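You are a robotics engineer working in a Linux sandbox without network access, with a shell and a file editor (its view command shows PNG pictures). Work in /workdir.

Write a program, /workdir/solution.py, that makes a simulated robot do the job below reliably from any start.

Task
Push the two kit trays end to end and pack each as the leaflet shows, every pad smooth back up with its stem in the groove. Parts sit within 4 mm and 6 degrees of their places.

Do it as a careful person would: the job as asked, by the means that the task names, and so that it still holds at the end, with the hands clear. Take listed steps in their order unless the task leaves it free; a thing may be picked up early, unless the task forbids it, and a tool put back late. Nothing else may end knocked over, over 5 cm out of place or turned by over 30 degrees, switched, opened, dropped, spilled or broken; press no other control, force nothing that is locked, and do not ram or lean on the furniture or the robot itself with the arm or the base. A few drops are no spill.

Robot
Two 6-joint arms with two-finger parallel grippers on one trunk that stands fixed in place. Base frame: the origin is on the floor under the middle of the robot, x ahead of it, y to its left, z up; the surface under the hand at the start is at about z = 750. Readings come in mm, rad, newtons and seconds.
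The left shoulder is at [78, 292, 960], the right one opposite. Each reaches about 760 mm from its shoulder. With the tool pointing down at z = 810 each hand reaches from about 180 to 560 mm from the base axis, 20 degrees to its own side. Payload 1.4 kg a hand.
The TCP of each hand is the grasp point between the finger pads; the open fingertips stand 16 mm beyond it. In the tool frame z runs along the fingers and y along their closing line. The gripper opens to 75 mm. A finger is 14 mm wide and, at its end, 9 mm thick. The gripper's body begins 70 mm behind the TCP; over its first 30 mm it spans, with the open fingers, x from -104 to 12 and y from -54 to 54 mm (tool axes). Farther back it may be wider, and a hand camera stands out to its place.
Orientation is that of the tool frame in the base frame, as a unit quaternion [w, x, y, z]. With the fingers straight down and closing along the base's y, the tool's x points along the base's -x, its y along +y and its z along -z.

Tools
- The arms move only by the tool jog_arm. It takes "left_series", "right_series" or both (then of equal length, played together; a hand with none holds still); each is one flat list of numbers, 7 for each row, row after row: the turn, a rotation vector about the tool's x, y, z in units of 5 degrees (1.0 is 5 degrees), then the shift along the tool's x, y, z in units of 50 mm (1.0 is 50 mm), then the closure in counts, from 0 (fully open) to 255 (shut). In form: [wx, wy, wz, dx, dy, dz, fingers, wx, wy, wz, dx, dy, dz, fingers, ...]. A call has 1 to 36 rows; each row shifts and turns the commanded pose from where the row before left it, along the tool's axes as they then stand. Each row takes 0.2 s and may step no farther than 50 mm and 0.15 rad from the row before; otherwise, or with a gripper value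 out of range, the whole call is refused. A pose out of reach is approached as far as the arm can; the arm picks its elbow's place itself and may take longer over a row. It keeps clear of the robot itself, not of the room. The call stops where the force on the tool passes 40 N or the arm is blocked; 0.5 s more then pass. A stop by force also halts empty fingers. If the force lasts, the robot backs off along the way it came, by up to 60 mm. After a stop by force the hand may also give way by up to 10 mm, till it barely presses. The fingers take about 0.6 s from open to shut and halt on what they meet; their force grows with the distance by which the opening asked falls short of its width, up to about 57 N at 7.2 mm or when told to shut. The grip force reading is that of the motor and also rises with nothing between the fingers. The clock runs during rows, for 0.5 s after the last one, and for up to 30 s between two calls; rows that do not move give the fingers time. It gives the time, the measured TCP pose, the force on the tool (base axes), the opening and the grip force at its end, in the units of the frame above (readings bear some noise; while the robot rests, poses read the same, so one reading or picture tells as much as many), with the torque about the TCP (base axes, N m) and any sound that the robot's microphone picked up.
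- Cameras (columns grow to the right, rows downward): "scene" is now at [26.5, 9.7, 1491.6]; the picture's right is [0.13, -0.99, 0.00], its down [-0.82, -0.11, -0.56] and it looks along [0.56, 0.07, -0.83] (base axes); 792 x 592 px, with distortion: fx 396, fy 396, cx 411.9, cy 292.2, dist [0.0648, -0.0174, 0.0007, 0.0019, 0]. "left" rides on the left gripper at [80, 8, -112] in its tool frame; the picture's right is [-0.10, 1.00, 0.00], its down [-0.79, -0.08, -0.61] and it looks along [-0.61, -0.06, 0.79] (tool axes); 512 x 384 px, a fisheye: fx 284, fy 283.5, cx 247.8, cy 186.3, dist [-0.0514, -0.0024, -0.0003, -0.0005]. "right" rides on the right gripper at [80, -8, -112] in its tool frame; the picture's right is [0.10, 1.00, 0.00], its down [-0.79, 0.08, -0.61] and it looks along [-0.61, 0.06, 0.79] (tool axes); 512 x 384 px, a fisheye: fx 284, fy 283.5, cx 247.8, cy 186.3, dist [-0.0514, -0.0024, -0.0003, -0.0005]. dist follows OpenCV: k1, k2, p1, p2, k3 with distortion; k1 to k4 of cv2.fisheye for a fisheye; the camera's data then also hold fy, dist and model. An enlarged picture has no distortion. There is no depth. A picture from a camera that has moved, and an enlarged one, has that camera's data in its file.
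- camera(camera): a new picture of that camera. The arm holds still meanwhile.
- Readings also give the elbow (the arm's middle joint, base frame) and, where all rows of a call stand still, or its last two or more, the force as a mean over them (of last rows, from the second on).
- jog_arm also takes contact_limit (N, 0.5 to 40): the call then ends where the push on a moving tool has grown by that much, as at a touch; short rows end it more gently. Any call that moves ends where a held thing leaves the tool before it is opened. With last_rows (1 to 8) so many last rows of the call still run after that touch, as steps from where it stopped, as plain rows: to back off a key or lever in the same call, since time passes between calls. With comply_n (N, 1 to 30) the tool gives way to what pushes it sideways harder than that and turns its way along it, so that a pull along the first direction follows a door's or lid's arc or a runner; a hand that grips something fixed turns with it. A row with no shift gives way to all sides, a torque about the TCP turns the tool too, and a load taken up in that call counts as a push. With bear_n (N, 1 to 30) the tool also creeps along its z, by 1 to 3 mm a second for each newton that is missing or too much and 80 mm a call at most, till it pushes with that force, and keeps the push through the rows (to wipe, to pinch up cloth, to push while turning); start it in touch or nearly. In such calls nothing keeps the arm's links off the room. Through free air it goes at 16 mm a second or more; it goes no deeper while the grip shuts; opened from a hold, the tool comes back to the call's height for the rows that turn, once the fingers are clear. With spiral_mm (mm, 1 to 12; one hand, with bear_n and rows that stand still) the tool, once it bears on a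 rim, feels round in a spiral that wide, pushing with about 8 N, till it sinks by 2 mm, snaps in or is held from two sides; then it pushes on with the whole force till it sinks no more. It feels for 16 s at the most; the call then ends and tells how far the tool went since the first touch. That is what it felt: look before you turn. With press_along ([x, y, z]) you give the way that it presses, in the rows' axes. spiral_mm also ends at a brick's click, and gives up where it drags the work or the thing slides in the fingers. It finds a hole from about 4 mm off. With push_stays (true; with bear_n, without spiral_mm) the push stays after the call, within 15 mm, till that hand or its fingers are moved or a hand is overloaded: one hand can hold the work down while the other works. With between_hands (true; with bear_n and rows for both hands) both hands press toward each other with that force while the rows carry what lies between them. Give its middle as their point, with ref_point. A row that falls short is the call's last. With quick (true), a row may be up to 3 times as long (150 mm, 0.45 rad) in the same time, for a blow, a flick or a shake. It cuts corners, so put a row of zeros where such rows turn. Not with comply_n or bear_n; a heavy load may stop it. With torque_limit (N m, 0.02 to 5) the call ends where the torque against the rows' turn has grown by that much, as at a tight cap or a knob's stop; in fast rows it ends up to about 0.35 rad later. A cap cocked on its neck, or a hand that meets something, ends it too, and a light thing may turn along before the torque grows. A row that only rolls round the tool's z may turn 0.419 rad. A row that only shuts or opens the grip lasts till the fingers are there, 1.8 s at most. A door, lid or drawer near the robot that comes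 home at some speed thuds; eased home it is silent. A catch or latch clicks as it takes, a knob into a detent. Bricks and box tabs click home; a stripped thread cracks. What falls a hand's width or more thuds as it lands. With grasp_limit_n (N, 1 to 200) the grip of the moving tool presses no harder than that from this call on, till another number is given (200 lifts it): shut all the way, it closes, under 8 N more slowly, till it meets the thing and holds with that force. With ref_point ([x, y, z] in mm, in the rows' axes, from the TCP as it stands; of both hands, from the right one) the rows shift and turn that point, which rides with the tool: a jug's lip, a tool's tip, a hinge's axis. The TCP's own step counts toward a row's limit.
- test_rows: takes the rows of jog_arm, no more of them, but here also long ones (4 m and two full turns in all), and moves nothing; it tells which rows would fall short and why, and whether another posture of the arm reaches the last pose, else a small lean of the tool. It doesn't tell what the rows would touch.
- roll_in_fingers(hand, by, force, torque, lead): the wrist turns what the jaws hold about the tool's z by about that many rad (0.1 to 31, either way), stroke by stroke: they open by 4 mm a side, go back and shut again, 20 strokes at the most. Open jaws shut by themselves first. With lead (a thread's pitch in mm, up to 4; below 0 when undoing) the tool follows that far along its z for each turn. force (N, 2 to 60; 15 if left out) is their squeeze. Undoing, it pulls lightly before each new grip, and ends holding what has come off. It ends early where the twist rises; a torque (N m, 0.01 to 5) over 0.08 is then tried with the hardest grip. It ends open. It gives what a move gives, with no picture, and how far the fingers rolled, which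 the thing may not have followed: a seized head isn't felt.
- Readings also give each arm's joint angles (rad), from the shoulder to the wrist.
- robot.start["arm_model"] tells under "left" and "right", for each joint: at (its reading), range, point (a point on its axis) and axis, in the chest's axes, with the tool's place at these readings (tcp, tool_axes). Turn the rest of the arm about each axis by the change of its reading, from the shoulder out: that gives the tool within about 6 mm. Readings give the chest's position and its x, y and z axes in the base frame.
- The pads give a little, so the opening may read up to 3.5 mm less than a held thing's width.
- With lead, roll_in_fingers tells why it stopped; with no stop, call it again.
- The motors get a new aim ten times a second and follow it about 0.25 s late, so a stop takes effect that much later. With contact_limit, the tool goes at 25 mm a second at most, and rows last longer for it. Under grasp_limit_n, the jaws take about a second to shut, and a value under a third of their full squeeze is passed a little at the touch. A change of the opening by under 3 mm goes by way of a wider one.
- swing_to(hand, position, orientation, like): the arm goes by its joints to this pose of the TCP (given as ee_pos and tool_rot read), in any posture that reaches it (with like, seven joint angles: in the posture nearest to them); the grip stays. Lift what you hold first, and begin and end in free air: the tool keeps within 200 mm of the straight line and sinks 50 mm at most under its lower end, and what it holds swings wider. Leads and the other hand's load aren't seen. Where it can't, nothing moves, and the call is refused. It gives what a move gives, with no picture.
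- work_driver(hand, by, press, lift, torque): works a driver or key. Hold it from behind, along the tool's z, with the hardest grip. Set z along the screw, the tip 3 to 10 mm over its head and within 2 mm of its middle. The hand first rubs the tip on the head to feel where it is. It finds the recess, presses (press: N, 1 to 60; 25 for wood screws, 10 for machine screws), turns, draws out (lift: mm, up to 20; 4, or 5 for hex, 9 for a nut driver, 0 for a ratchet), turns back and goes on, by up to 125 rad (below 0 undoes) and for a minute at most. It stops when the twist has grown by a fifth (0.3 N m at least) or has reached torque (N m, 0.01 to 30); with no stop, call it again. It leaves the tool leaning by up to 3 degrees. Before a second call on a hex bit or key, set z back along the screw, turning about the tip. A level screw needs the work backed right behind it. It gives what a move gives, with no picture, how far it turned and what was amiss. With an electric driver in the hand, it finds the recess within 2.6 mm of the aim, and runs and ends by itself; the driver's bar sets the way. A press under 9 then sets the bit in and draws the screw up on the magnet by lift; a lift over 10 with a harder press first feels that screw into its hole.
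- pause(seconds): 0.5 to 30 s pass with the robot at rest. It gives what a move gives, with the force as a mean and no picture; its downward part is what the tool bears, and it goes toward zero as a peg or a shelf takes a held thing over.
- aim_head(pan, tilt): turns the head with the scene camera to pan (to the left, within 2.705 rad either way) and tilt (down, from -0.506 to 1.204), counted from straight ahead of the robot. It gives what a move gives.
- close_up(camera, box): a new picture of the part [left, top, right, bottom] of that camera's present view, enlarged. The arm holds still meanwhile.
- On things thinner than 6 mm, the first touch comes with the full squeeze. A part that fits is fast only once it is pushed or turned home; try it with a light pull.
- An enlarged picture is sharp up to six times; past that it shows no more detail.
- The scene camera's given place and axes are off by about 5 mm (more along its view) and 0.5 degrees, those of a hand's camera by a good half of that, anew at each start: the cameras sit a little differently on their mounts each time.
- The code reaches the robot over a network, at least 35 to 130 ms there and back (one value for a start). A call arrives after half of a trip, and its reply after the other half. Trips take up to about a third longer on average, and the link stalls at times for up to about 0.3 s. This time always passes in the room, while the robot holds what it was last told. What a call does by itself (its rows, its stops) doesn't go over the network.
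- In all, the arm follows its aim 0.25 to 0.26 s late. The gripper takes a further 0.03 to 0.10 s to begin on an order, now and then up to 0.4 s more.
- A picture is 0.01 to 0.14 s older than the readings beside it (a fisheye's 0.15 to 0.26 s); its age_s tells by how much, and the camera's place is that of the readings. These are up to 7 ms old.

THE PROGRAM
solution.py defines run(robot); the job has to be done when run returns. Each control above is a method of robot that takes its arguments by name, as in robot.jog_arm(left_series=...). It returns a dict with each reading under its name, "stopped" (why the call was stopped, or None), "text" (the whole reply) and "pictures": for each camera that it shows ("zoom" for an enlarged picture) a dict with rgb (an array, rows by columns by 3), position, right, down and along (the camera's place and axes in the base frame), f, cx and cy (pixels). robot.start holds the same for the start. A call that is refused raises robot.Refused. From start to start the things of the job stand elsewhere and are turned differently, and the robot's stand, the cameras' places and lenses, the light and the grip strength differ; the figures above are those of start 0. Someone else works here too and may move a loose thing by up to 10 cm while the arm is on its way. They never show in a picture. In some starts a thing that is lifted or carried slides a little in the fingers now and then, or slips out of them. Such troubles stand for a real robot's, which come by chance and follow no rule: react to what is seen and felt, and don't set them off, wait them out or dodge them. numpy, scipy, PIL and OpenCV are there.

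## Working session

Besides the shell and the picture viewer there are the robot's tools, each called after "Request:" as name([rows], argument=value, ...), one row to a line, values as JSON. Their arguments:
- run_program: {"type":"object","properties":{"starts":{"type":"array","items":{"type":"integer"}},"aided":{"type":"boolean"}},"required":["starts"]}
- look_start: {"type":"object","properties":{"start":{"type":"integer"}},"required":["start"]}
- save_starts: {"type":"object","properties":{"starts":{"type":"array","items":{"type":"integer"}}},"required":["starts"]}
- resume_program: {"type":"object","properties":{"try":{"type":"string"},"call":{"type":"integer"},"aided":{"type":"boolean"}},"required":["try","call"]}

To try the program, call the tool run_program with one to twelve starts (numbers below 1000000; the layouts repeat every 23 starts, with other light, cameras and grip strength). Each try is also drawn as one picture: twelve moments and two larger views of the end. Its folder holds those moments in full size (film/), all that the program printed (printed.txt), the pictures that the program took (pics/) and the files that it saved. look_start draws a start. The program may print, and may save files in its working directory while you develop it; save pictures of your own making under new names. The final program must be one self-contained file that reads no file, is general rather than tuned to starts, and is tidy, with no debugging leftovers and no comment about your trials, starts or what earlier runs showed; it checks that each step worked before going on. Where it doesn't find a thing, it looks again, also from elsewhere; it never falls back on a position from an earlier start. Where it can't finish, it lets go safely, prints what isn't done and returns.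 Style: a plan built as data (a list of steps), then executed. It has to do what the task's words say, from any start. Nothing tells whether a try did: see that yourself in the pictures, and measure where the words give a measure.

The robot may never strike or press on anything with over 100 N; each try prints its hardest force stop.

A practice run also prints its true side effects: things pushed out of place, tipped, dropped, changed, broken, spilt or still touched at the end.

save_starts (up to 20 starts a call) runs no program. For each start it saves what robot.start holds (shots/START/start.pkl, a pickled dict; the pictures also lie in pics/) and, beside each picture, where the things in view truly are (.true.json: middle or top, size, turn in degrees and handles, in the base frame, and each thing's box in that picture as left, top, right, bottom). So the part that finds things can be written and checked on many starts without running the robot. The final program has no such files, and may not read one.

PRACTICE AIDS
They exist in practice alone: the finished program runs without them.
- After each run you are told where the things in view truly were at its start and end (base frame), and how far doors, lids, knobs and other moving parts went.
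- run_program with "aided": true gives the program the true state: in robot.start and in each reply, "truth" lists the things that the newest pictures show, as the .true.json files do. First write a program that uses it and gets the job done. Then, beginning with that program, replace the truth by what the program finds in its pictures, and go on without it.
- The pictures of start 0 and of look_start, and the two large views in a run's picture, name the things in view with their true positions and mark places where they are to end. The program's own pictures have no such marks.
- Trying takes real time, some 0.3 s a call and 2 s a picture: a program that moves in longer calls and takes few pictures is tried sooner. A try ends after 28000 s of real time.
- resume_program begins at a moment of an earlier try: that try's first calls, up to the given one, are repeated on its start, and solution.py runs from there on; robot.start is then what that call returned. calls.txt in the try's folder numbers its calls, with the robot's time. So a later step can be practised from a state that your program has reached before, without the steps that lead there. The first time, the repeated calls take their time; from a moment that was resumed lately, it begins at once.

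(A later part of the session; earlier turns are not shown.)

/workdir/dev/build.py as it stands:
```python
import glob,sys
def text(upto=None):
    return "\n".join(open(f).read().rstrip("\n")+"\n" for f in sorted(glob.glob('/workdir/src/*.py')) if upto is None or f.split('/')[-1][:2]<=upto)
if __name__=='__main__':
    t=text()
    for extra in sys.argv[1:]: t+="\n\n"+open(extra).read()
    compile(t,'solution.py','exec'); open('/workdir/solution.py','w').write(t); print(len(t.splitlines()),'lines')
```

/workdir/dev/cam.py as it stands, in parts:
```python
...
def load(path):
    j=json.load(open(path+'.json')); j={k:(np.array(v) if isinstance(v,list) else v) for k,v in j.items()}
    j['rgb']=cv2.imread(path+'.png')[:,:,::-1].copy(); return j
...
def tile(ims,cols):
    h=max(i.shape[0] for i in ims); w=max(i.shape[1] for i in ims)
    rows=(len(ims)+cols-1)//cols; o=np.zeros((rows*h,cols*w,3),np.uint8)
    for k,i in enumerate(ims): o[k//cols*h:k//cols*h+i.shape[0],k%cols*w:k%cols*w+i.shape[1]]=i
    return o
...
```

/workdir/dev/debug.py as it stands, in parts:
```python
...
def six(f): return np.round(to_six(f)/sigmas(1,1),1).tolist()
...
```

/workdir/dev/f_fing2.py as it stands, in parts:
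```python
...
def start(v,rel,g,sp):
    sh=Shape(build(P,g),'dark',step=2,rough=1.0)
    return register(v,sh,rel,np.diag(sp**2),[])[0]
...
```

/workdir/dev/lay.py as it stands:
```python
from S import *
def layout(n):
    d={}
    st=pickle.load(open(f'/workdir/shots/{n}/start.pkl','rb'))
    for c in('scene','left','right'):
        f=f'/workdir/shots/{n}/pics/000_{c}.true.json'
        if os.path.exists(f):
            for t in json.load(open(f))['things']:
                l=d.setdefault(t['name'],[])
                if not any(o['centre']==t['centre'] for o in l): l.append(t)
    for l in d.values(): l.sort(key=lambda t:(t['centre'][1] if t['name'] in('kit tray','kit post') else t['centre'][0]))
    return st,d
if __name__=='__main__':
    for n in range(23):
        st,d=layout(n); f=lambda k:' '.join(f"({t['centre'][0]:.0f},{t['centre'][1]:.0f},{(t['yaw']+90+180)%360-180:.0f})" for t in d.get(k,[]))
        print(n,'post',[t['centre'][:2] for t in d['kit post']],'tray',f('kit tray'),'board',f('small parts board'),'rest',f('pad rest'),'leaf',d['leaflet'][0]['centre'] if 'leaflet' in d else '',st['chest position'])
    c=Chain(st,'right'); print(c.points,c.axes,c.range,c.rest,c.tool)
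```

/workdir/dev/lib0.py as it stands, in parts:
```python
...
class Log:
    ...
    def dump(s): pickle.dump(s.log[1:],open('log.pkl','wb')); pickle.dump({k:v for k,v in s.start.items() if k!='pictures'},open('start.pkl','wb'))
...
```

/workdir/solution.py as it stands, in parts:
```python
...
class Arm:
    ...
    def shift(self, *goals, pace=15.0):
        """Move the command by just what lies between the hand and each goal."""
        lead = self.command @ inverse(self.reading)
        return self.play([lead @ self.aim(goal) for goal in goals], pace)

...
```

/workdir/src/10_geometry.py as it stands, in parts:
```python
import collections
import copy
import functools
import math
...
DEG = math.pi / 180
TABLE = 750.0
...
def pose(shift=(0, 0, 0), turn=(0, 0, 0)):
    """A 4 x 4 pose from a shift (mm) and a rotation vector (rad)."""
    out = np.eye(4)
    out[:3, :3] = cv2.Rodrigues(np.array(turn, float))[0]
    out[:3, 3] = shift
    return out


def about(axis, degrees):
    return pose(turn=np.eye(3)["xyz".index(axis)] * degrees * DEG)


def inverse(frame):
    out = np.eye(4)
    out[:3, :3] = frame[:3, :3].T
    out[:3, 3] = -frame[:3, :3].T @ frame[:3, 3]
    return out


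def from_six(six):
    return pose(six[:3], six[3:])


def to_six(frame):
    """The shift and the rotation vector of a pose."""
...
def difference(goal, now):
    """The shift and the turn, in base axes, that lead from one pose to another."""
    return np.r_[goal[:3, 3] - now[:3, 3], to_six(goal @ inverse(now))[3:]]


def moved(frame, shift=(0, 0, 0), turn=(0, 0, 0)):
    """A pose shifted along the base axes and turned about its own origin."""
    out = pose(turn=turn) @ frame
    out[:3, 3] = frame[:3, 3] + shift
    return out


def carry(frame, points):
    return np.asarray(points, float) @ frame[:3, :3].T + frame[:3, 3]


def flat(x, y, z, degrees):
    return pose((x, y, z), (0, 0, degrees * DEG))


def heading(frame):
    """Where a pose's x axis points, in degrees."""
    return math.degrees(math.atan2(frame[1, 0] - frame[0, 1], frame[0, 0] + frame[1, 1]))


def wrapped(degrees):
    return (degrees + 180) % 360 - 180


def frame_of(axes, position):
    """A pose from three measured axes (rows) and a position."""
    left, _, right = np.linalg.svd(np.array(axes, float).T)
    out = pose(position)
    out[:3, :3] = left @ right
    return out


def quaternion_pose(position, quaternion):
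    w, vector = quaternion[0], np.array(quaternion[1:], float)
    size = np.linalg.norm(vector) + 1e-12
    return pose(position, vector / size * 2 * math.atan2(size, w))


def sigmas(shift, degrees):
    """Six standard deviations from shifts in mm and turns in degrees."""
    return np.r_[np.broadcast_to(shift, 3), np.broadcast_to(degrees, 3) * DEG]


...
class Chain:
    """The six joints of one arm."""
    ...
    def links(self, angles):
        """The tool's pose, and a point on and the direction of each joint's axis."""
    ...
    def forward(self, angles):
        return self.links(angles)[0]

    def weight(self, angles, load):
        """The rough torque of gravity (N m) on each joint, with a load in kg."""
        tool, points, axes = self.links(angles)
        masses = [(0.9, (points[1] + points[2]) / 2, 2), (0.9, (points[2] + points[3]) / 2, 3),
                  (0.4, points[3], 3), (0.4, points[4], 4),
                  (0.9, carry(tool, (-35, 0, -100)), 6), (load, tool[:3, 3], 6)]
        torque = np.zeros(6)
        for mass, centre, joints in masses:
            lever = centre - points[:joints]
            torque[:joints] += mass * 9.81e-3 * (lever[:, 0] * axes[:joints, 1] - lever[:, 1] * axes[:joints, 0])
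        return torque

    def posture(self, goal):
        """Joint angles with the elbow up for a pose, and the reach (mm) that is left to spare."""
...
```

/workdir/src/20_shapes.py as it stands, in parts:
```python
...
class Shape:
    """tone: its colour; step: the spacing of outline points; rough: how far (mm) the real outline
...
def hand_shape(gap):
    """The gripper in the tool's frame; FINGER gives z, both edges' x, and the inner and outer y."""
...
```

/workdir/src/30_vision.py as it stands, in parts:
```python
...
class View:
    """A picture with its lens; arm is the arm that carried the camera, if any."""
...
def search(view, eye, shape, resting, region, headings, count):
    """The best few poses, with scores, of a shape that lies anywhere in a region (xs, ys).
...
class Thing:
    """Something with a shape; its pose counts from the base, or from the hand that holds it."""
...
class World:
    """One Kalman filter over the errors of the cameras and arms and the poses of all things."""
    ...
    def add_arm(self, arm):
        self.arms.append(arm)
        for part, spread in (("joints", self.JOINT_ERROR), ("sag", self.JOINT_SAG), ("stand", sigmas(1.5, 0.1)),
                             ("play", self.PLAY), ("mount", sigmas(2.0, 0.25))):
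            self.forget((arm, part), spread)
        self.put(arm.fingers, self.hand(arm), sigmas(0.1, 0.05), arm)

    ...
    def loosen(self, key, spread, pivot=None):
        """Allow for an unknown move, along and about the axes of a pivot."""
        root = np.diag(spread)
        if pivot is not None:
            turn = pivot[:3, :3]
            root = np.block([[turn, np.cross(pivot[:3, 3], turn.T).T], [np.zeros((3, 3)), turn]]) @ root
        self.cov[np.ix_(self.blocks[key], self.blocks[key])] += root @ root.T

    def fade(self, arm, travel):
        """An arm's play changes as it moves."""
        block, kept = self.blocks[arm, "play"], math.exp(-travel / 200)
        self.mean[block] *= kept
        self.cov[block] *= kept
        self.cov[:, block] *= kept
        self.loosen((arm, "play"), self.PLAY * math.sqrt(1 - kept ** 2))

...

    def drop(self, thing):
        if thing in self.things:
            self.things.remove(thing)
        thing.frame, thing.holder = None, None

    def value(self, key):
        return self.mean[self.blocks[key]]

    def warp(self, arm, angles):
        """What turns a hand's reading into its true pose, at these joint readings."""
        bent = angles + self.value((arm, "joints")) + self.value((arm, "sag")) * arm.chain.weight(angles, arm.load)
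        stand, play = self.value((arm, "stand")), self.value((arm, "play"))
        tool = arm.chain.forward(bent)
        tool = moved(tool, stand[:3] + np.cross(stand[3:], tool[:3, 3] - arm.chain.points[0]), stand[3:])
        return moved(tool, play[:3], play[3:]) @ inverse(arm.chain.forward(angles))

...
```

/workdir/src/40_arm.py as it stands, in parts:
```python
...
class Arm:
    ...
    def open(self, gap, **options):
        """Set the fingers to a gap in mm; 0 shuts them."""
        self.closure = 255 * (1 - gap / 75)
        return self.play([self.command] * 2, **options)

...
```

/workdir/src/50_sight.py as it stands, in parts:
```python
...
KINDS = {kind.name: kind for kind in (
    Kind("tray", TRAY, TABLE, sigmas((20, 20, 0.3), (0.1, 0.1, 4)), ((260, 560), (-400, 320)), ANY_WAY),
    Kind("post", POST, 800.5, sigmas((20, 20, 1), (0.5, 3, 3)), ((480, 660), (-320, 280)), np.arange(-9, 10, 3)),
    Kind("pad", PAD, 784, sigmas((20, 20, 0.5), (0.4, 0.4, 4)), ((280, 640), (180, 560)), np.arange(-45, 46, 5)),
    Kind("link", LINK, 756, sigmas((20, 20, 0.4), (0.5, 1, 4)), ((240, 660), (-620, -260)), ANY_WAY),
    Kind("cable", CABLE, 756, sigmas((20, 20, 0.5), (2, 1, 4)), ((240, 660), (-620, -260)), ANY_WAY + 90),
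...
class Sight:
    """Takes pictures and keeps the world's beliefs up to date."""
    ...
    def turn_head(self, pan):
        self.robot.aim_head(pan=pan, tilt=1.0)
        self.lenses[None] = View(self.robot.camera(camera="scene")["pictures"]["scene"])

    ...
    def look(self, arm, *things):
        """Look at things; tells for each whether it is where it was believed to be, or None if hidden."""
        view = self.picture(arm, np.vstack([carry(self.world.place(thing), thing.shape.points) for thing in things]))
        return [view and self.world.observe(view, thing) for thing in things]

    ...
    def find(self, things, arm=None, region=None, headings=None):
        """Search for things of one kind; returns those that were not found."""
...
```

```bash
cd /workdir/dev; cat > t_fric.py <<'EOF'
from S import *
np.set_printoptions(precision=1, suppress=True, linewidth=220)
log,mount=pickle.load(open('../runs/014_start15/fric.pkl','rb'))
c=np.array([l['c'] for l in log]);q=np.array([l['q'] for l in log]);ang=np.array([l['ang'] for l in log]);ang2=np.array([l['ang2'] for l in log])
print('q-c');print(((q-c)*1e3).T)
print('ang-c');print(((ang-c)*1e3).T)
print('ang2-ang',np.abs(ang2-ang).max(0)*1e3)
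st=pickle.load(open('/workdir/shots/15/start.pkl','rb'));ch=Chain(st,'right')
# tool pose by vision, anchored at first
T=log[0]['ee']@mount@log[0]['rel']
for name,get in (('ee',lambda l:l['ee']),('ee2',lambda l:l['ee2']),('cam',lambda l:l['cam']@inverse(mount)),('ang',lambda l:ch.forward(l['ang'])),('cmd',lambda l:ch.forward(l['c']))):
    d=np.array([difference(T@inverse(l['rel'])@inverse(mount),get(l))/sigmas(1,1) for l in log])
    print(name,'std',d.std(0).round(2).tolist(),'step std',(np.diff(d,axis=0).std(0)/1.414).round(2).tolist())
    if name=='ee': print(d.T)
print(np.sqrt(np.diag(np.linalg.inv(log[0]['info'])))/sigmas(1,1)*10)
EOF
python t_fric.py
```

```text
q-c
[[ -6.   -4.9  -3.3  -4.4  -4.2  -5.5  -4.4  -0.8  -2.1  -2.2  -1.5  -5.4  -2.3  -3.   -0.9   0.    4.    2.2   2.5   5.4   4.4   4.7   3.7   3.1]
 [ -8.8  -8.2  -9.4 -11.5  -9.8 -12.2 -13.5  -8.4 -11.8  -9.9  -7.4 -11.2 -10.1 -13.4  -8.3  -5.   -1.2   3.1   6.3  10.6  10.   11.   13.1  13. ]
 [  2.   -1.3  -1.1  -3.9  -5.1  -3.6   3.4  -3.2  -4.4  -3.3  -2.8  -5.3  -4.8  -1.3   1.7   6.4  10.7   6.7   7.7  10.4  13.3  12.5  11.    7.3]
 [  5.8   3.7   0.    1.    1.9  -1.9  -3.9   2.    1.1   0.5  -0.5   3.7   3.3   0.3  -2.3  -2.9  -6.1  -2.9  -3.4  -2.   -5.6  -7.3  -3.3  -1.4]
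 [ -7.8  -8.7  -4.3  -8.   -5.  -10.4  -7.8  -3.5  -6.3  -6.3  -2.9  -8.   -6.8  -8.6  -5.7  -3.7   2.1   1.1   4.8   8.7   7.3   9.2   5.5   6.7]
 [ -5.6  -8.8  -1.8  -5.   -7.1  -8.4  -3.4  -1.9  -3.5  -7.5  -0.9  -6.7  -5.6  -6.4  -4.1  -0.9   3.    3.5   5.9   8.9   1.9   6.1   5.6   0.9]]
ang-c
[[ -6.9  -5.9  -2.9  -4.9  -4.9  -5.9  -4.9  -1.9  -1.9  -2.9  -2.9  -4.9  -1.9  -2.9  -0.9   0.1   2.1   3.1   1.1   5.1   4.1   5.1   3.1   2.1]
 [-10.8  -9.8  -9.8 -10.8 -10.8 -13.8 -10.8  -8.8 -11.8  -8.8  -6.8 -10.8  -7.8 -11.8  -7.8  -3.8   0.2   4.2   8.2  12.2  10.2  11.2  13.2  14.2]
 [  5.6   1.6  -0.4  -2.4  -3.4  -0.4   0.6  -3.4  -3.4  -4.4  -2.4  -5.4  -5.4  -1.4   1.6   5.6   9.6   6.6   6.6  10.6  13.6  13.6  10.6   7.6]
 [  2.8   1.8  -0.2  -1.2   0.8  -3.2  -1.2   0.8   1.8   1.8   0.8   2.8   3.8   0.8  -3.2  -2.2  -4.2  -3.2  -4.2  -2.2  -5.2  -9.2  -2.2  -3.2]
 [ -7.5  -7.5  -4.5  -8.5  -5.5  -9.5  -6.5  -3.5  -7.5  -6.5  -3.5  -7.5  -6.5 -10.5  -6.5  -2.5   1.5   0.5   4.5   8.5   8.5   9.5   6.5   6.5]
 [ -6.   -8.   -2.   -6.   -8.   -9.   -2.   -3.   -3.   -7.   -2.   -5.   -5.   -7.   -3.    1.    3.    3.    6.   10.    3.    5.    8.   -1. ]]
ang2-ang [2. 2. 2. 1. 0. 1.]
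ee std [0.35, 0.58, 0.43, 0.13, 0.08, 0.12] step std [0.18, 0.23, 0.34, 0.11, 0.05, 0.07]
[[-0.  -0.2  0.4  0.3  0.1 -0.2  0.4  0.3  0.2  0.2  0.2  0.4  0.2 -0.1 -0.2 -0.4 -0.4 -0.6 -0.4 -0.4 -0.5 -0.8 -0.4 -0.4]
 [ 0.   0.  -0.7 -0.2 -0.7 -0.5 -0.4 -0.9 -0.6 -0.9 -0.9 -0.5 -0.9 -0.9 -0.3  0.1  0.4  0.4  0.2  0.5  0.5  0.6  0.7  0.9]
 [-0.   0.2  1.6  0.3  0.3  0.2  1.   0.3  0.1  0.4  0.6  0.2  0.2  0.   0.   0.   0.1 -0.2 -0.4 -0.5 -0.1 -0.2 -0.2 -0.3]
 [ 0.   0.1  0.6  0.2  0.4  0.2  0.2  0.3  0.4  0.3  0.3  0.3  0.3  0.3  0.3  0.2  0.3  0.2  0.2  0.1  0.1  0.1  0.1  0. ]
 [ 0.  -0.1 -0.   0.   0.1  0.1  0.1  0.2  0.2  0.2  0.1  0.   0.2  0.2  0.1  0.2  0.2  0.2  0.1  0.1  0.1  0.1  0.1  0.1]
 [-0.  -0.   0.3 -0.   0.1  0.1 -0.   0.1  0.1  0.   0.1 -0.   0.1  0.1  0.1  0.2  0.3  0.3  0.3  0.3  0.3  0.3  0.2  0.3]]
ee2 std [0.42, 0.59, 0.46, 0.14, 0.08, 0.13] step std [0.19, 0.24, 0.32, 0.11, 0.05, 0.08]
cam std [0.33, 0.52, 0.41, 0.12, 0.05, 0.13] step std [0.13, 0.21, 0.31, 0.11, 0.04, 0.07]
ang std [0.45, 0.67, 0.4, 0.13, 0.07, 0.13] step std [0.28, 0.36, 0.33, 0.1, 0.07, 0.08]
cmd std [1.54, 0.52, 4.52, 0.66, 0.52, 0.12] step std [0.43, 0.33, 0.78, 0.17, 0.13, 0.12]
[2.5 1.6 1.5 2.  1.6 1. ]
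```

```bash
cd /workdir
python - <<'EOF'
import re
p='src/10_geometry.py'; s=open(p).read()
s=s.replace("import copy\n","")
s=s.replace('''    def weight(self, angles, load):''','''    def jacobian(self, goal):
        """How the tool shifts and turns with each joint, at a pose."""
        tool, points, axes = self.links(self.posture(goal)[0])
        return np.vstack([np.cross(axes, tool[:3, 3] - points).T, axes.T])

    def weight(self, angles, load):''')
open(p,'w').write(s)
EOF
cat > src/40_arm.py <<'EOF'

# ---------------------------------------------------------------- moving

DOWN = about("y", 180)


class Trouble(Exception):
    """A step did not work."""


def between(start, end, share):
    step = difference(end, start) * share
    return moved(start, step[:3], step[3:])


def raised(frame, height):
    return moved(frame, (0, 0, height))


class Friction:
    """How far each joint's command has to lead it: a bias, and a band that turns with its way."""

    def __init__(self):
        self.mean = np.c_[np.zeros(6), np.array([3.7, 11, 7, 3, 7, 5.5]) * 1e-3]
        self.cov = np.tile(np.diag([5e-3, 1e-3]) ** 2, (6, 1, 1))

    def lead(self, way):
        return self.mean[:, 0] + way * self.mean[:, 1]

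    def way(self, lead):
        return np.clip((lead - self.mean[:, 0]) / self.mean[:, 1], -1, 1)

    def doubt(self, angle):
        self.cov += np.diag([angle, angle / 8]) ** 2

    def learn(self, way, lead):
        rows = np.c_[np.ones(6), way] * (np.abs(way) == 1)[:, None]
        shared = np.einsum("nij,nj->ni", self.cov, rows)
        gain = shared / ((rows * shared).sum(1) + 2e-3 ** 2)[:, None]
        self.mean += gain * (lead - self.lead(way))[:, None]
        self.mean[:, 1] = np.clip(self.mean[:, 1], 1e-3, 25e-3)
        self.cov -= gain[:, :, None] * shared[:, None]


class Arm:
    """One arm. Its goals are true poses; the world's error model turns them into commands."""

    def __init__(self, robot, world, side):
        self.robot, self.world, self.side = robot, world, side
        self.chain, self.friction = Chain(robot.start, side), Friction()
        self.load, self.closure, self.parked = 0.0, 0.0, False
        self.fingers = Thing(side + " hand", None)
        self.read(robot.start)
        self.command = self.reading
        self.mount = inverse(self.reading) @ View(robot.start["pictures"][side]).given
        world.add_arm(self)

    def read(self, reply):
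        self.reading = quaternion_pose(reply[self.side + "_ee_pos"], reply[self.side + "_tool_rot"])
        self.angles = np.array(reply[self.side + "_joint angles"])[Chain.JOINTS]
        self.gap, self.force = reply[self.side + "_finger_gap"], np.array(reply[self.side + "_force"])
        self.fingers.shape = hand_shape(round(self.gap))

    @property
    def hand(self):
        return self.world.hand(self)

    def limbs(self):
        """Poses of the upper arm and the forearm, z along each."""
        _, points, axes = self.chain.links(self.angles)
        along = [(points[i + 1] - points[i]) / np.linalg.norm(points[i + 1] - points[i]) for i in (1, 2)]
        return [frame_of([np.cross(axes[1], z), axes[1], z], point) for z, point in zip(along, points[1:])]

    def aim(self, goal):
        """The reading that the hand gives when it truly is at a pose."""
        reading = goal
        for _ in range(3):
            reading = inverse(self.world.warp(self, self.chain.posture(reading)[0])) @ goal
        return reading

    def spare(self, goal):
        return self.chain.posture(self.aim(goal))[1]

    def lead(self):
        return np.linalg.solve(self.chain.jacobian(self.reading), difference(self.command, self.reading))

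    def send(self, commands, **options):
        """Play commanded poses, one a row."""
        rows = []
        for command in commands + commands[-1:]:
            step, self.command = to_six(inverse(self.command) @ command), command
            rows.append([*step[3:] / (5 * DEG), *step[:3] / 50, self.closure])
        for first in range(0, len(rows), 36):
            series = [float(number) for row in rows[first:first + 36] for number in row]
            reply = self.robot.jog_arm(**{self.side + "_series": series}, **options)
            self.read(reply)
            if reply["stopped"]:
                self.command = self.reading
                self.friction.doubt(0.02)
                raise Trouble(f"the {self.side} arm was stopped ({reply['stopped']})")

    def route(self, goals, pace):
        """Readings, a row apart, on straight lines through the goals; the wrist turns as its joints allow."""
        path = [self.reading]
        for end in map(self.aim, goals):
            start = path[-1]
            first, last = self.chain.posture(start)[0], self.chain.posture(end)[0]
            if np.abs(last - first).max() > 0.4:
                for share in np.arange(1, 8) / 8:
                    path.append(self.chain.forward(first + share * (last - first)))
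                    path[-1][:3, 3] = between(start, end, share)[:3, 3]
            path.append(end)
        steps = [difference(end, start) for start, end in zip(path, path[1:])]
        marks = np.cumsum([0] + [max(np.linalg.norm(step[:3]), 400 * np.linalg.norm(step[3:]), 1e-6) for step in steps])
        count = math.ceil(1.5 * marks[-1] / pace)
        shares = np.arange(1, count + 1) / count
        places = np.interp(marks[-1] * shares ** 2 * (3 - 2 * shares), marks, np.arange(len(path)))
        return [between(path[int(at)], path[int(at) + 1], at % 1) for at in places if at < len(steps)] + path[-1:]

    def move(self, *goals, pace=36.0, free=True):
        """Go through true poses, at most pace mm a row; free tells that the hand ends touching nothing."""
        start = before = self.reading
        way, commands = self.friction.way(self.lead()), []
        for reading in self.route(goals, pace):
            jacobian = self.chain.jacobian(reading)
            way = np.clip(way + np.linalg.solve(jacobian, difference(reading, before)) / 1.5e-3, -1, 1)
            lead, before = jacobian @ self.friction.lead(way), reading
            commands += self.bridge(commands[-1] if commands else self.command, moved(reading, lead[:3], lead[3:]))
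        self.parked = False
        self.send(commands)
        step = difference(self.reading, start)
        travel = np.linalg.norm(step[:3]) + 200 * np.linalg.norm(step[3:])
        self.world.fade(self, travel)
        self.friction.doubt(math.sqrt(1 + travel / 15) * 1e-3)
        if free:
            self.friction.learn(way, self.lead())

    @staticmethod
    def bridge(start, end):
        """The rows that lead from one command to the next."""
        step = difference(end, start)
        count = int(max(np.linalg.norm(step[:3]) / 49, np.linalg.norm(step[3:]) / 0.145)) + 1
        return [between(start, end, share) for share in np.arange(1, count + 1) / count]

    def off(self, goal):
        """How far the hand is from a pose, in mm; height counts less, and a degree as 1.2 mm."""
        return np.linalg.norm(difference(goal, self.hand) / sigmas((1, 1, 1.5), 0.85))

    def settle(self, goal, within=1.3, tries=6):
        """Work the soft joints up to a pose in free air."""
        for _ in range(tries):
            if self.off(goal) < within:
                return
            self.move(goal, pace=15)
        if self.off(goal) > 3 * within:
            raise Trouble(f"the {self.side} hand did not get to its place")

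    def open(self, gap, **options):
        """Set the fingers to a gap in mm; 0 shuts them."""
        self.closure = 255 * (1 - gap / 75)
        self.send([self.command], **options)

    def park(self):
        if not self.parked:
            here, outward = self.hand, 1 if self.side == "left" else -1
            self.move(raised(here, max(0, 960 - here[2, 3])), flat(190, 500 * outward, 1020, 30 * outward) @ DOWN)
            self.parked = True
EOF
grep -h '"tilt"' -o shots/0/pics/000_scene.true.json | head -1; cd dev; python - <<'EOF'
from lay import *
import collections
c=collections.Counter()
for n in range(23):
    st,d=layout(n)
    for k,l in d.items():
        for t in l: c[k,t.get('tilt'),tuple(t['foot_top_z'])]+=1
print(c)
EOF
```

```text
"tilt"
Counter({('kit post', 90, (753.0, 854.0)): 46, ('kit link arm', 0, (756.0, 772.0)): 46, ('kit charging pad', 0, (784.0, 792.0)): 46, ('kit screw pouch', 90, (756.0, 786.0)): 46, ('kit cable bundle', 0, (756.0, 773.0)): 46, ('kit tray', 0, (750.0, 853.0)): 46, ('small parts board', 0, (750.0, 768.0)): 23, ('pad rest', 0, (750.0, 784.0)): 23, ('post rest', 0, (750.0, 800.0)): 19, ('leaflet', 0, (884.0, 1149.0)): 7})
```

```bash
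cd /workdir/dev; python - <<'EOF'
import json,cv2,numpy as np,os
from cam import tile
ims=[]
for n in range(23):
    t=json.load(open(f'../shots/{n}/pics/000_scene.true.json'))['things']
    b=np.array([x['box'] for x in t if 'pad' in x['name']]); im=cv2.imread(f'../shots/{n}/pics/000_scene.png')
    c=((b[:,:2].min(0)+b[:,2:].max(0))//2)
    im=cv2.getRectSubPix(im,(130,150),(float(c[0]),float(c[1]))); im=(255*(im/255.)**.55).astype('u1')
    im=cv2.resize(im,None,fx=1.4,fy=1.4,interpolation=cv2.INTER_CUBIC); cv2.putText(im,str(n),(3,15),0,.5,(0,255,255),1); ims.append(im)
cv2.imwrite('../v/a.png',tile(ims,8))
EOF
```

```text
(no output)
```

View /workdir/v/a.png

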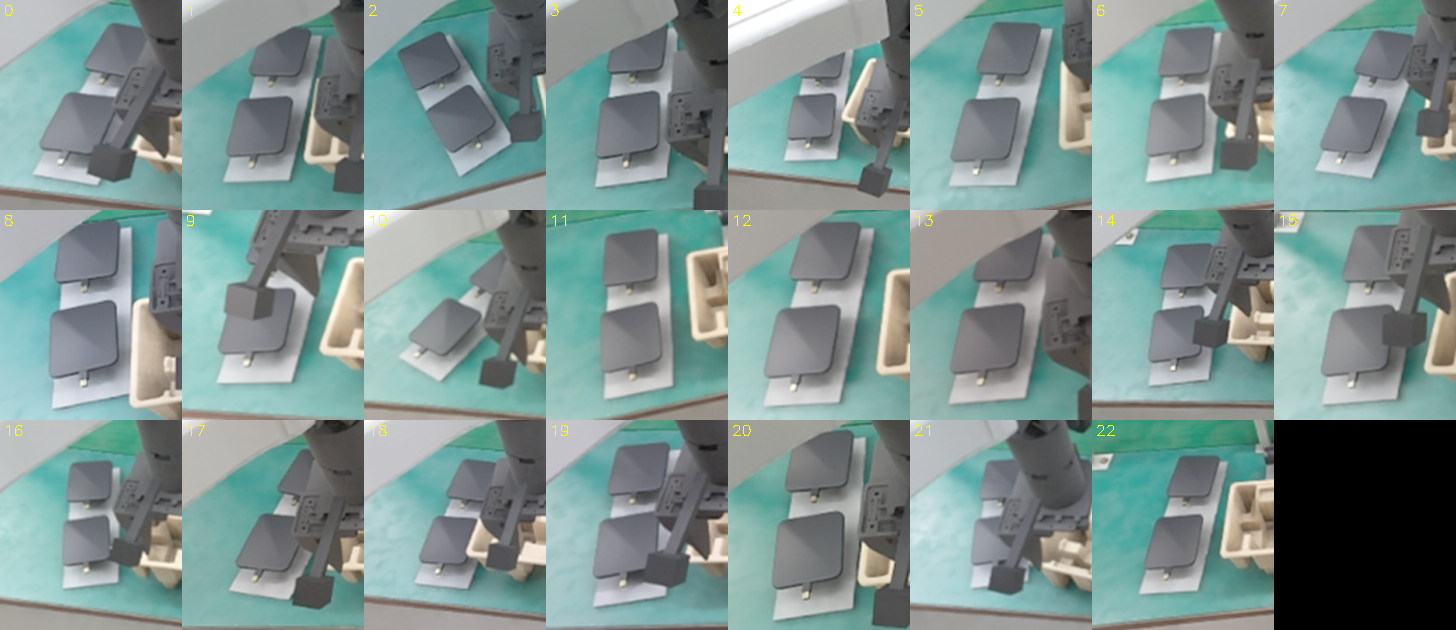

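```bash
cd /workdir; cat > src/55_bench.py <<'EOF'

# ---------------------------------------------------------------- the bench

class Bench:
    """The robot and the things before it. Trays count from the right."""

    def __init__(self, robot):
        self.world = World()
        self.right, self.left = self.arms = [Arm(robot, self.world, side) for side in ("right", "left")]
        self.sight = Sight(robot, self.world, self.arms)
        self.things = {name: [Thing(f"{name} {number}", kind.shape, kind) for number in (1, 2)]
                       for name, kind in KINDS.items()}
        self.trays, self.packed, self.row = self.things["tray"], {}, None

    def place(self, thing):
        return self.world.place(thing)

    def use(self, arm):
        """Clear the way for one arm, or for the head's view alone."""
        for other in self.arms:
            if other is not arm:
                other.park()
        return arm

    def nearer_arm(self, point):
        return self.left if point[1] > 0 else self.right

    def expect(self, arm, thing):
        """A thing has to be where it is believed to be, as the head or this hand sees it."""
        seen, = self.sight.look(arm, thing)
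        if not seen:
            raise Trouble(f"{thing.name} is not where it was")

    def track(self, arm, thing):
        """Follow a thing that the hand is moving, with whichever camera sees it."""
        if not self.sight.look(None, thing)[0]:
            self.expect(arm, thing)

    def locate(self, *things):
        """Make sure where things of one kind are: look where they were, else search."""
        for attempt in range(2):
            known = [thing for thing in things if thing.frame is not None]
            seen = dict(zip(known, self.sight.look(None, *known))) if known else {}
            lost = [thing for thing in things if not seen.get(thing)]
            if not lost:
                return
            if all(arm.parked for arm in self.arms):
                break
            self.use(None)
        lost = self.sight.find(lost)
        if lost:
            raise Trouble(f"{lost[0].name} was not found")


def survey(bench):
    """Find everything, then learn how each arm truly stands from its own camera."""
    bench.use(None)
    bench.sight.turn_head(0.0)
    for things in bench.things.values():
        bench.locate(*things)
    bench.trays.sort(key=lambda tray: bench.place(tray)[1, 3])
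    for arm, tray, outward in zip(bench.arms, bench.trays, (-1, 1)):
        bench.use(arm)
        x, y = bench.place(tray)[:2, 3]
        for roll, tilt in ((0, 10), (50, 10), (0, 40)):
            arm.move(flat(x, y, TABLE + 103, roll * outward) @ about("y", -tilt) @ DOWN @ pose((0, 0, -150)))
            bench.sight.look(arm, arm.fingers, *sorted(bench.trays, key=lambda other: other is not tray))
EOF
cat > src/60_trays.py <<'EOF'

# ---------------------------------------------------------------- pushing the trays

PITCH = 236.2
GYRATION = 90.0
Spot = collections.namedtuple("Spot", "point way")
SIDES = [Spot(np.array([-73.5 * sign, y, 101]), np.array([sign, 0, 0])) for sign in (1, -1) for y in (-85, 0, 85)]
ENDS = [Spot(np.array([0, -117.5 * sign, 101]), np.array([0, sign, 0])) for sign in (1, -1)]
INNER_ENDS = [Spot(np.array([0, 107 * sign, 101]), np.array([0, sign, 0])) for sign in (1, -1)]
WEDGE = pose((-3.4, 0, 0)) @ about("y", -19) @ DOWN
WEDGE_HALF = np.array([11, 5.2, 0])


def shortfall(spot, now, goal):
    """How far a spot of a tray still has to go along its way."""
    return (carry(goal, spot.point) - carry(now, spot.point)) @ now[:3, :3] @ spot.way


def leverage(spot):
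    return np.cross(spot.point, spot.way)[2] / GYRATION


def push(bench, tray, goal, spot):
    """Push one spot of a tray with the shut fingers, until it has come far enough."""
    def behind(distance):
        now = bench.place(tray)
        point = carry(now, spot.point - spot.way * (np.abs(spot.way) @ WEDGE_HALF + distance))
        return flat(*point, wrapped(2 * heading(now)) / 2) @ WEDGE

    arm = bench.use(bench.nearer_arm(bench.place(tray)[:3, 3]))
    arm.closure = 255
    arm.move(raised(behind(9), 55))
    bench.expect(arm, tray)
    start, way = behind(9), bench.place(tray)[:3, :3] @ spot.way
    arm.settle(raised(start, 28), 2)
    arm.settle(start, 2)
    for stroke in range(8):
        now = bench.place(tray)
        needed = min(shortfall(spot, now, goal), 70)
        if needed < 0.6:
            break
        free = difference(behind(0), arm.hand)[:3] @ way
        gone = difference(arm.hand, start)[:3] @ way
        arm.move(moved(start, way * (gone + needed + max(free - 2, 0))), pace=15, free=False)
        slid = max(difference(arm.hand, start)[:3] @ way - gone - free, 0) / (1 + leverage(spot) ** 2)
        bench.world.shift(tray, moved(now, way * slid, (0, 0, slid * leverage(spot) / GYRATION)),
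                          sigmas((2 + slid / 10, 2 + slid / 10, 0), (0, 0, 1 + slid / 15)))
        bench.track(arm, tray)
    back = moved(arm.hand, -5 * way)
    arm.move(back, raised(back, 55), pace=20)


def slide(bench, tray, goal, within):
    """Push a tray to a pose, each time at the spot that helps most; goal gives that pose."""
    for _ in range(14):
        bench.locate(*bench.trays)
        now, aim = bench.place(tray), goal()
        spots = SIDES + (ENDS if tray in bench.packed.values() else INNER_ENDS)
        spot = max(spots, key=lambda each: shortfall(each, now, aim) / math.hypot(1, leverage(each)))
        if max(shortfall(each, now, aim) for each in spots) < within:
            return
        push(bench, tray, aim, spot)
    raise Trouble(f"{tray.name} does not come to its place")


def spin(bench, tray):
    """Turn a tray on the spot by up to a quarter, with the open fingers loose in its trough."""
    def in_trough(frame, flip):
        return frame @ flat(-10, -21.7, 88, flip) @ WEDGE

    now = bench.place(tray)
    arm = bench.use(bench.nearer_arm(now[:3, 3]))
    turn = np.clip(-heading(now), -100, 100)
    flip = max((0, 180), key=lambda flip: min(arm.spare(in_trough(now @ about("z", by), flip)) for by in (0, turn)))
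    arm.closure = 255 * (1 - 60 / 75)
    arm.move(raised(in_trough(now, flip), 70))
    bench.expect(arm, tray)
    start = bench.place(tray)
    arm.settle(raised(in_trough(start, flip), 40), 2)
    arm.settle(in_trough(start, flip), 2)
    for by in np.linspace(0, turn + math.copysign(6, turn), 4)[1:]:
        centre = flat(*bench.place(tray)[:3, 3], heading(start) + by)
        arm.move(between(arm.hand, in_trough(centre, flip), 0.5), in_trough(centre, flip), pace=30, free=False)
        bench.world.shift(tray, centre @ about("z", -math.copysign(6, turn)), sigmas((6, 6, 0), (0, 0, 4)))
        bench.track(arm, tray)
    loose = in_trough(bench.place(tray), flip)
    arm.move(loose, raised(loose, 70), pace=20)


def lay_out_row(bench):
    """Where the trays are to meet: in reach of both arms, and clear of the parts."""
    def span(*kinds):
        return np.concatenate([carry(bench.place(thing), thing.shape.points)[:, 1]
                               for kind in kinds for thing in bench.things[kind]])

    posts = max(bench.place(post)[0, 3] for post in bench.things["post"])
    x, y = bench.place(bench.trays[1])[:2, 3]
    middle = np.clip(np.clip(y - PITCH / 2, -10, 30), span("link", "cable").max() + PITCH + 20,
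                     span("pad").min() - PITCH - 20)
    return np.clip(x, posts - 185, posts - 172), middle


def turn_trays(bench):
    """Bring the grooves of both trays to the robot's side."""
    bench.locate(*bench.trays)
    bench.row = bench.row or lay_out_row(bench)
    for tray, other, outward in zip(bench.trays, bench.trays[::-1], (-1, 1)):
        for _ in range(4):
            now = bench.place(tray)
            if abs(heading(now)) < 25:
                break
            y = outward * max(outward * now[1, 3], outward * bench.place(other)[1, 3] + 268)
            slide(bench, tray, lambda: flat(bench.row[0] - 4, y, TABLE, heading(now)), 7)
            spin(bench, tray)
        else:
            raise Trouble(f"{tray.name} does not turn round")


def beside(bench, tray, gap=0.0):
    """Where a tray belongs, end to end with the other one."""
    index = bench.trays.index(tray)
    other = bench.place(bench.trays[1 - index])
    return flat(*other[:3, 3], heading(other)) @ pose((0, (PITCH + gap) * (2 * index - 1), 0))


def join_trays(bench):
    """Push one tray to its place in the row, then the other up to it."""
    bench.locate(*bench.trays)
    x, middle = bench.row
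    goals = [flat(x, middle + side * PITCH / 2, TABLE, 0) for side in (-1, 1)]
    first = 0 if bench.place(bench.trays[0])[1, 3] > goals[0][1, 3] else 1
    second = bench.trays[1 - first]
    slide(bench, bench.trays[first], lambda: goals[first], 6)
    if np.abs(difference(beside(bench, second), bench.place(second))[:2]).max() > 15:
        slide(bench, second, lambda: beside(bench, second, 10), 5)
    slide(bench, second, lambda: beside(bench, second), 1.4)
EOF
python - <<'EOF'
p='src/30_vision.py'; s=open(p).read()
s=s.replace('''    def drop(self, thing):''','''    def shift(self, thing, frame, spread):
        """Take a loose thing to have moved to about this pose."""
        thing.frame = frame @ inverse(from_six(self.value(thing)))
        self.loosen(thing, spread)

    def drop(self, thing):''')
open(p,'w').write(s)
EOF
cat > src/90_plan.py <<'EOF'

# ---------------------------------------------------------------- the plan

Step = collections.namedtuple("Step", "what action arguments")
PLAN = [Step("find everything", survey, ()),
        Step("turn the trays the same way round", turn_trays, ()),
        Step("push the trays end to end", join_trays, ())]


def recover(bench):
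    for arm in bench.arms:
        arm.park()


def perform(bench, step):
    """Try a step a few times; True if it worked."""
    for _ in range(4):
        try:
            step.action(bench, *step.arguments)
            return True
        except Trouble as trouble:
            print(f"{step.what}: {trouble}")
            recover(bench)
    return False


def run(robot):
    bench = Bench(robot)
    for step in PLAN:
        if not perform(bench, step):
            print("not done:", step.what)
            break
    bench.use(None)
EOF
cat >> dev/debug.py <<'EOF'
# ---- harness: call count, truth, saved states
class _Robot:
    def __init__(s,r): s.r=r; s.n=0; s.start=r.start; s.Refused=r.Refused; s.truth=[]; s.t=0
    def __getattr__(s,k):
        f=getattr(s.r,k)
        def g(**kw):
            o=f(**kw); s.n+=1; s.t=o.get('time_s',s.t)
            if o.get('truth'): s.truth=o['truth']
            if o.get('stopped'): print('  STOPPED',o['stopped'])
            for l in o.get('text','').splitlines():
                if any(w in l.lower() for w in('sound','heard','thud','click')): print('  SOUND',l[:200])
            s.last=o; return o
        return g
_G=globals(); _rb=[None]
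def _names(): return {id(v):k for k,v in _G.items() if isinstance(v,(type,Shape))}
def _dump(bench,name):
    names=_names()
    class P(pickle.Pickler):
        def persistent_id(s,o):
            if o is _rb[0]: return '@robot'
            return names.get(id(o)) if isinstance(o,(type,Shape)) and getattr(o,'__module__','')==Shape.__module__ else None
    for v in bench.sight.lenses.values(): v.rgb=v.rgb[:2,:2]; v.tones={}; v.slopes={}
    P(open(name,'wb')).dump(bench)
def _load(path):
    class U(pickle.Unpickler):
        def persistent_load(s,k): return _rb[0] if k=='@robot' else _G[k]
    return U(open(path,'rb')).load()
_perform=perform; _run=run; RESUME=None; STOP=99
def perform(bench,step):
    i=PLAN.index(step) if step in PLAN else -1; r=_rb[0]
    if i>=STOP: return True
    _dump(bench,f'state_{i}_{r.n}.pkl'); print(f'== {i} {step.what} call {r.n} t {r.t:.0f} real {time.time()-_T0:.0f}')
    return _perform(bench,step)
def run(robot):
    global Bench
    r=_rb[0]=_Robot(robot)
    if RESUME:
        _,i,n=RESUME.split('/')[-1][:-4].split('_'); r.n=int(n); b=_load('/workdir/runs/'+RESUME)
        for s in PLAN[int(i):]:
            if not perform(b,s): print('not done',s.what); break
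        b.use(None)
    else: _run(r)
    print(f'== end call {r.n} t {r.t:.0f} real {time.time()-_T0:.0f}')
_push=push
def push(bench,tray,goal,spot):
    print(f' push {tray.name} at {spot.point[:2]} way {spot.way[:2]} need {shortfall(spot,bench.place(tray),goal):.1f} from {six(bench.place(tray))}')
    _push(bench,tray,goal,spot); print(f'  -> left {shortfall(spot,bench.place(tray),goal):.1f} at {six(bench.place(tray))}')
_settle=Arm.settle
def _s(self,goal,*a,**k):
    n=_rb[0].n
    try: _settle(self,goal,*a,**k)
    finally: print(f'  settle {self.side[0]} x{_rb[0].n-n} {np.round(difference(self.hand,goal)/sigmas(1,1),1).tolist()}')
Arm.settle=_s
_track=Bench.track
def _t(self,arm,thing):
    _track(self,arm,thing); print('    hand in thing',six(inverse(self.place(thing))@arm.hand@inverse(WEDGE)),'F',arm.force)
Bench.track=_t
EOF
python dev/build.py dev/debug.py
```

```text
1245 lines
```

Request:
run_program(starts=[14], aided=true)

```text
start 14: the program crashed; ended at 176 s after 118 calls; force stops 2, the hardest at 44 N; side effects: kit pads is still touched; kit tray1 is still touched; picture: runs/015_start14/film.png
truly, at the start (base frame, mm): kit post middle [568.0, 99.0, 804.0], turned 0.0 degrees; kit link arm middle [341.0, -391.0, 764.0], turned -90.0 degrees; kit charging pad middle [367.0, 382.0, 788.0], turned -79.0 degrees; kit screw pouch middle [546.0, -399.0, 771.0], turned -92.0 degrees; kit cable bundle middle [439.0, -395.0, 764.0], turned -94.0 degrees; kit tray middle [397.0, -136.0, 801.0], turned -80.0 degrees; kit post middle [568.0, -146.0, 804.0], turned 0.0 degrees; kit link arm middle [389.0, -393.0, 764.0], turned -93.0 degrees; kit charging pad middle [511.0, 402.0, 788.0], turned -84.0 degrees; kit screw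 pouch middle [596.0, -401.0, 771.0], turned -92.0 degrees; kit cable bundle middle [495.0, -397.0, 764.0], turned -91.0 degrees; kit tray middle [401.0, 154.0, 801.0], turned 90.0 degrees; post rest middle [558.0, -25.0, 775.0], turned -90.0 degrees; pad rest middle [439.0, 392.0, 767.0], turned -82.0 degrees; small parts board middle [461.0, -396.0, 759.0], turned -92.0 degrees; leaflet middle [718.0, -10.0, 1017.0], turned -91.0 degrees
truly, at the end (base frame, mm): kit post middle [569.0, 89.0, 804.0], turned 0.0 degrees; kit link arm middle [341.0, -391.0, 764.0], turned -90.0 degrees; kit charging pad middle [295.0, 464.0, 757.0], turned -143.0 degrees; kit screw pouch middle [546.0, -399.0, 771.0], turned -92.0 degrees; kit cable bundle middle [439.0, -395.0, 764.0], turned -94.0 degrees; kit tray middle [397.0, -136.0, 801.0], turned -80.0 degrees; kit post middle [568.0, -146.0, 804.0], turned 0.0 degrees; kit link arm middle [389.0, -393.0, 764.0], turned -93.0 degrees; kit charging pad middle [464.0, 485.0, 758.0], turned -154.0 degrees; kit screw pouch middle [596.0, -401.0, 771.0], turned -92.0 degrees; kit cable bundle middle [495.0, -397.0, 764.0], turned -91.0 degrees; kit tray middle [343.0, 153.0, 819.0], turned 113.0 degrees; pad rest middle [341.0, 362.0, 767.0], turned -73.0 degrees; small parts board middle [461.0, -396.0, 759.0], turned -92.0 degrees; post rest middle [558.0, -25.0, 775.0], turned -90.0 degrees
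opped in row 8 (left hand): the arm was blocked (hand on something outside); the commanded pose is now the measured one
Traceback (most recent call last):
  File "solution.py", line 1138, in perform
    step.action(bench, *step.arguments)
    ~~~~~~~~~~~^^^^^^^^^^^^^^^^^^^^^^^^
  File "solution.py", line 1096, in turn_trays
    spin(bench, tray)
    ~~~~^^^^^^^^^^^^^
  File "solution.py", line 1061, in spin
    arm.settle(raised(in_trough(start, flip), 40), 2)
    ~~~~~~~~~~^^^^^^^^^^^^^^^^^^^^^^^^^^^^^^^^^^^^^^^
  File "solution.py", line 1239, in _s
    try: _settle(self,goal,*a,**k)
         ~~~~~~~^^^^^^^^^^^^^^^^^^
  File "solution.py", line 793, in settle
    self.move(goal, pace=15)
    ~~~~~~~~~^^^^^^^^^^^^^^^
  File "solution.py", line 769, in move
    self.send(commands)
    ~~~~~~~~~^^^^^^^^^^
  File "solution.py", line 739, in send
    raise Trouble(f"the {self.side} arm was stopped ({reply['stopped']})")
<run_path>.Trouble: the left arm was stopped (stopped in row 15 (left hand): the force on the tool passed its limit at 44 N (the readings are from after the stop); the commanded pose is now the measured one)

During handling of the above exception, another exception occurred:

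Traceback (most recent call last):
  File "solution.py", line 1230, in run
    else: _run(r)
          ~~~~^^^
  File "solution.py", line 1149, in run
    if not perform(bench, step):
           ~~~~~~~^^^^^^^^^^^^^
  File "solution.py", line 1221, in perform
    return _perform(bench,step)
  File "solution.py", line 1142, in perform
    recover(bench)
    ~~~~~~~^^^^^^^
  File "solution.py", line 1131, in recover
    arm.park()
    ~~~~~~~~^^
  File "solution.py", line 805, in park
    self.move(raised(here, max(0, 960 - here[2, 3])), flat(190, 500 * outward, 1020, 30 * outward) @ DOWN)
    ~~~~~~~~~^^^^^^^^^^^^^^^^^^^^^^^^^^^^^^^^^^^^^^^^^^^^^^^^^^^^^^^^^^^^^^^^^^^^^^^^^^^^^^^^^^^^^^^^^^^^^
  File "solution.py", line 769, in move
    self.send(commands)
    ~~~~~~~~~^^^^^^^^^^
  File "solution.py", line 739, in send
    raise Trouble(f"the {self.side} arm was stopped ({reply['stopped']})")
<run_path>.Trouble: the left arm was stopped (stopped in row 8 (left hand): the arm was blocked (hand on something outside); the commanded pose is now the measured one)
```

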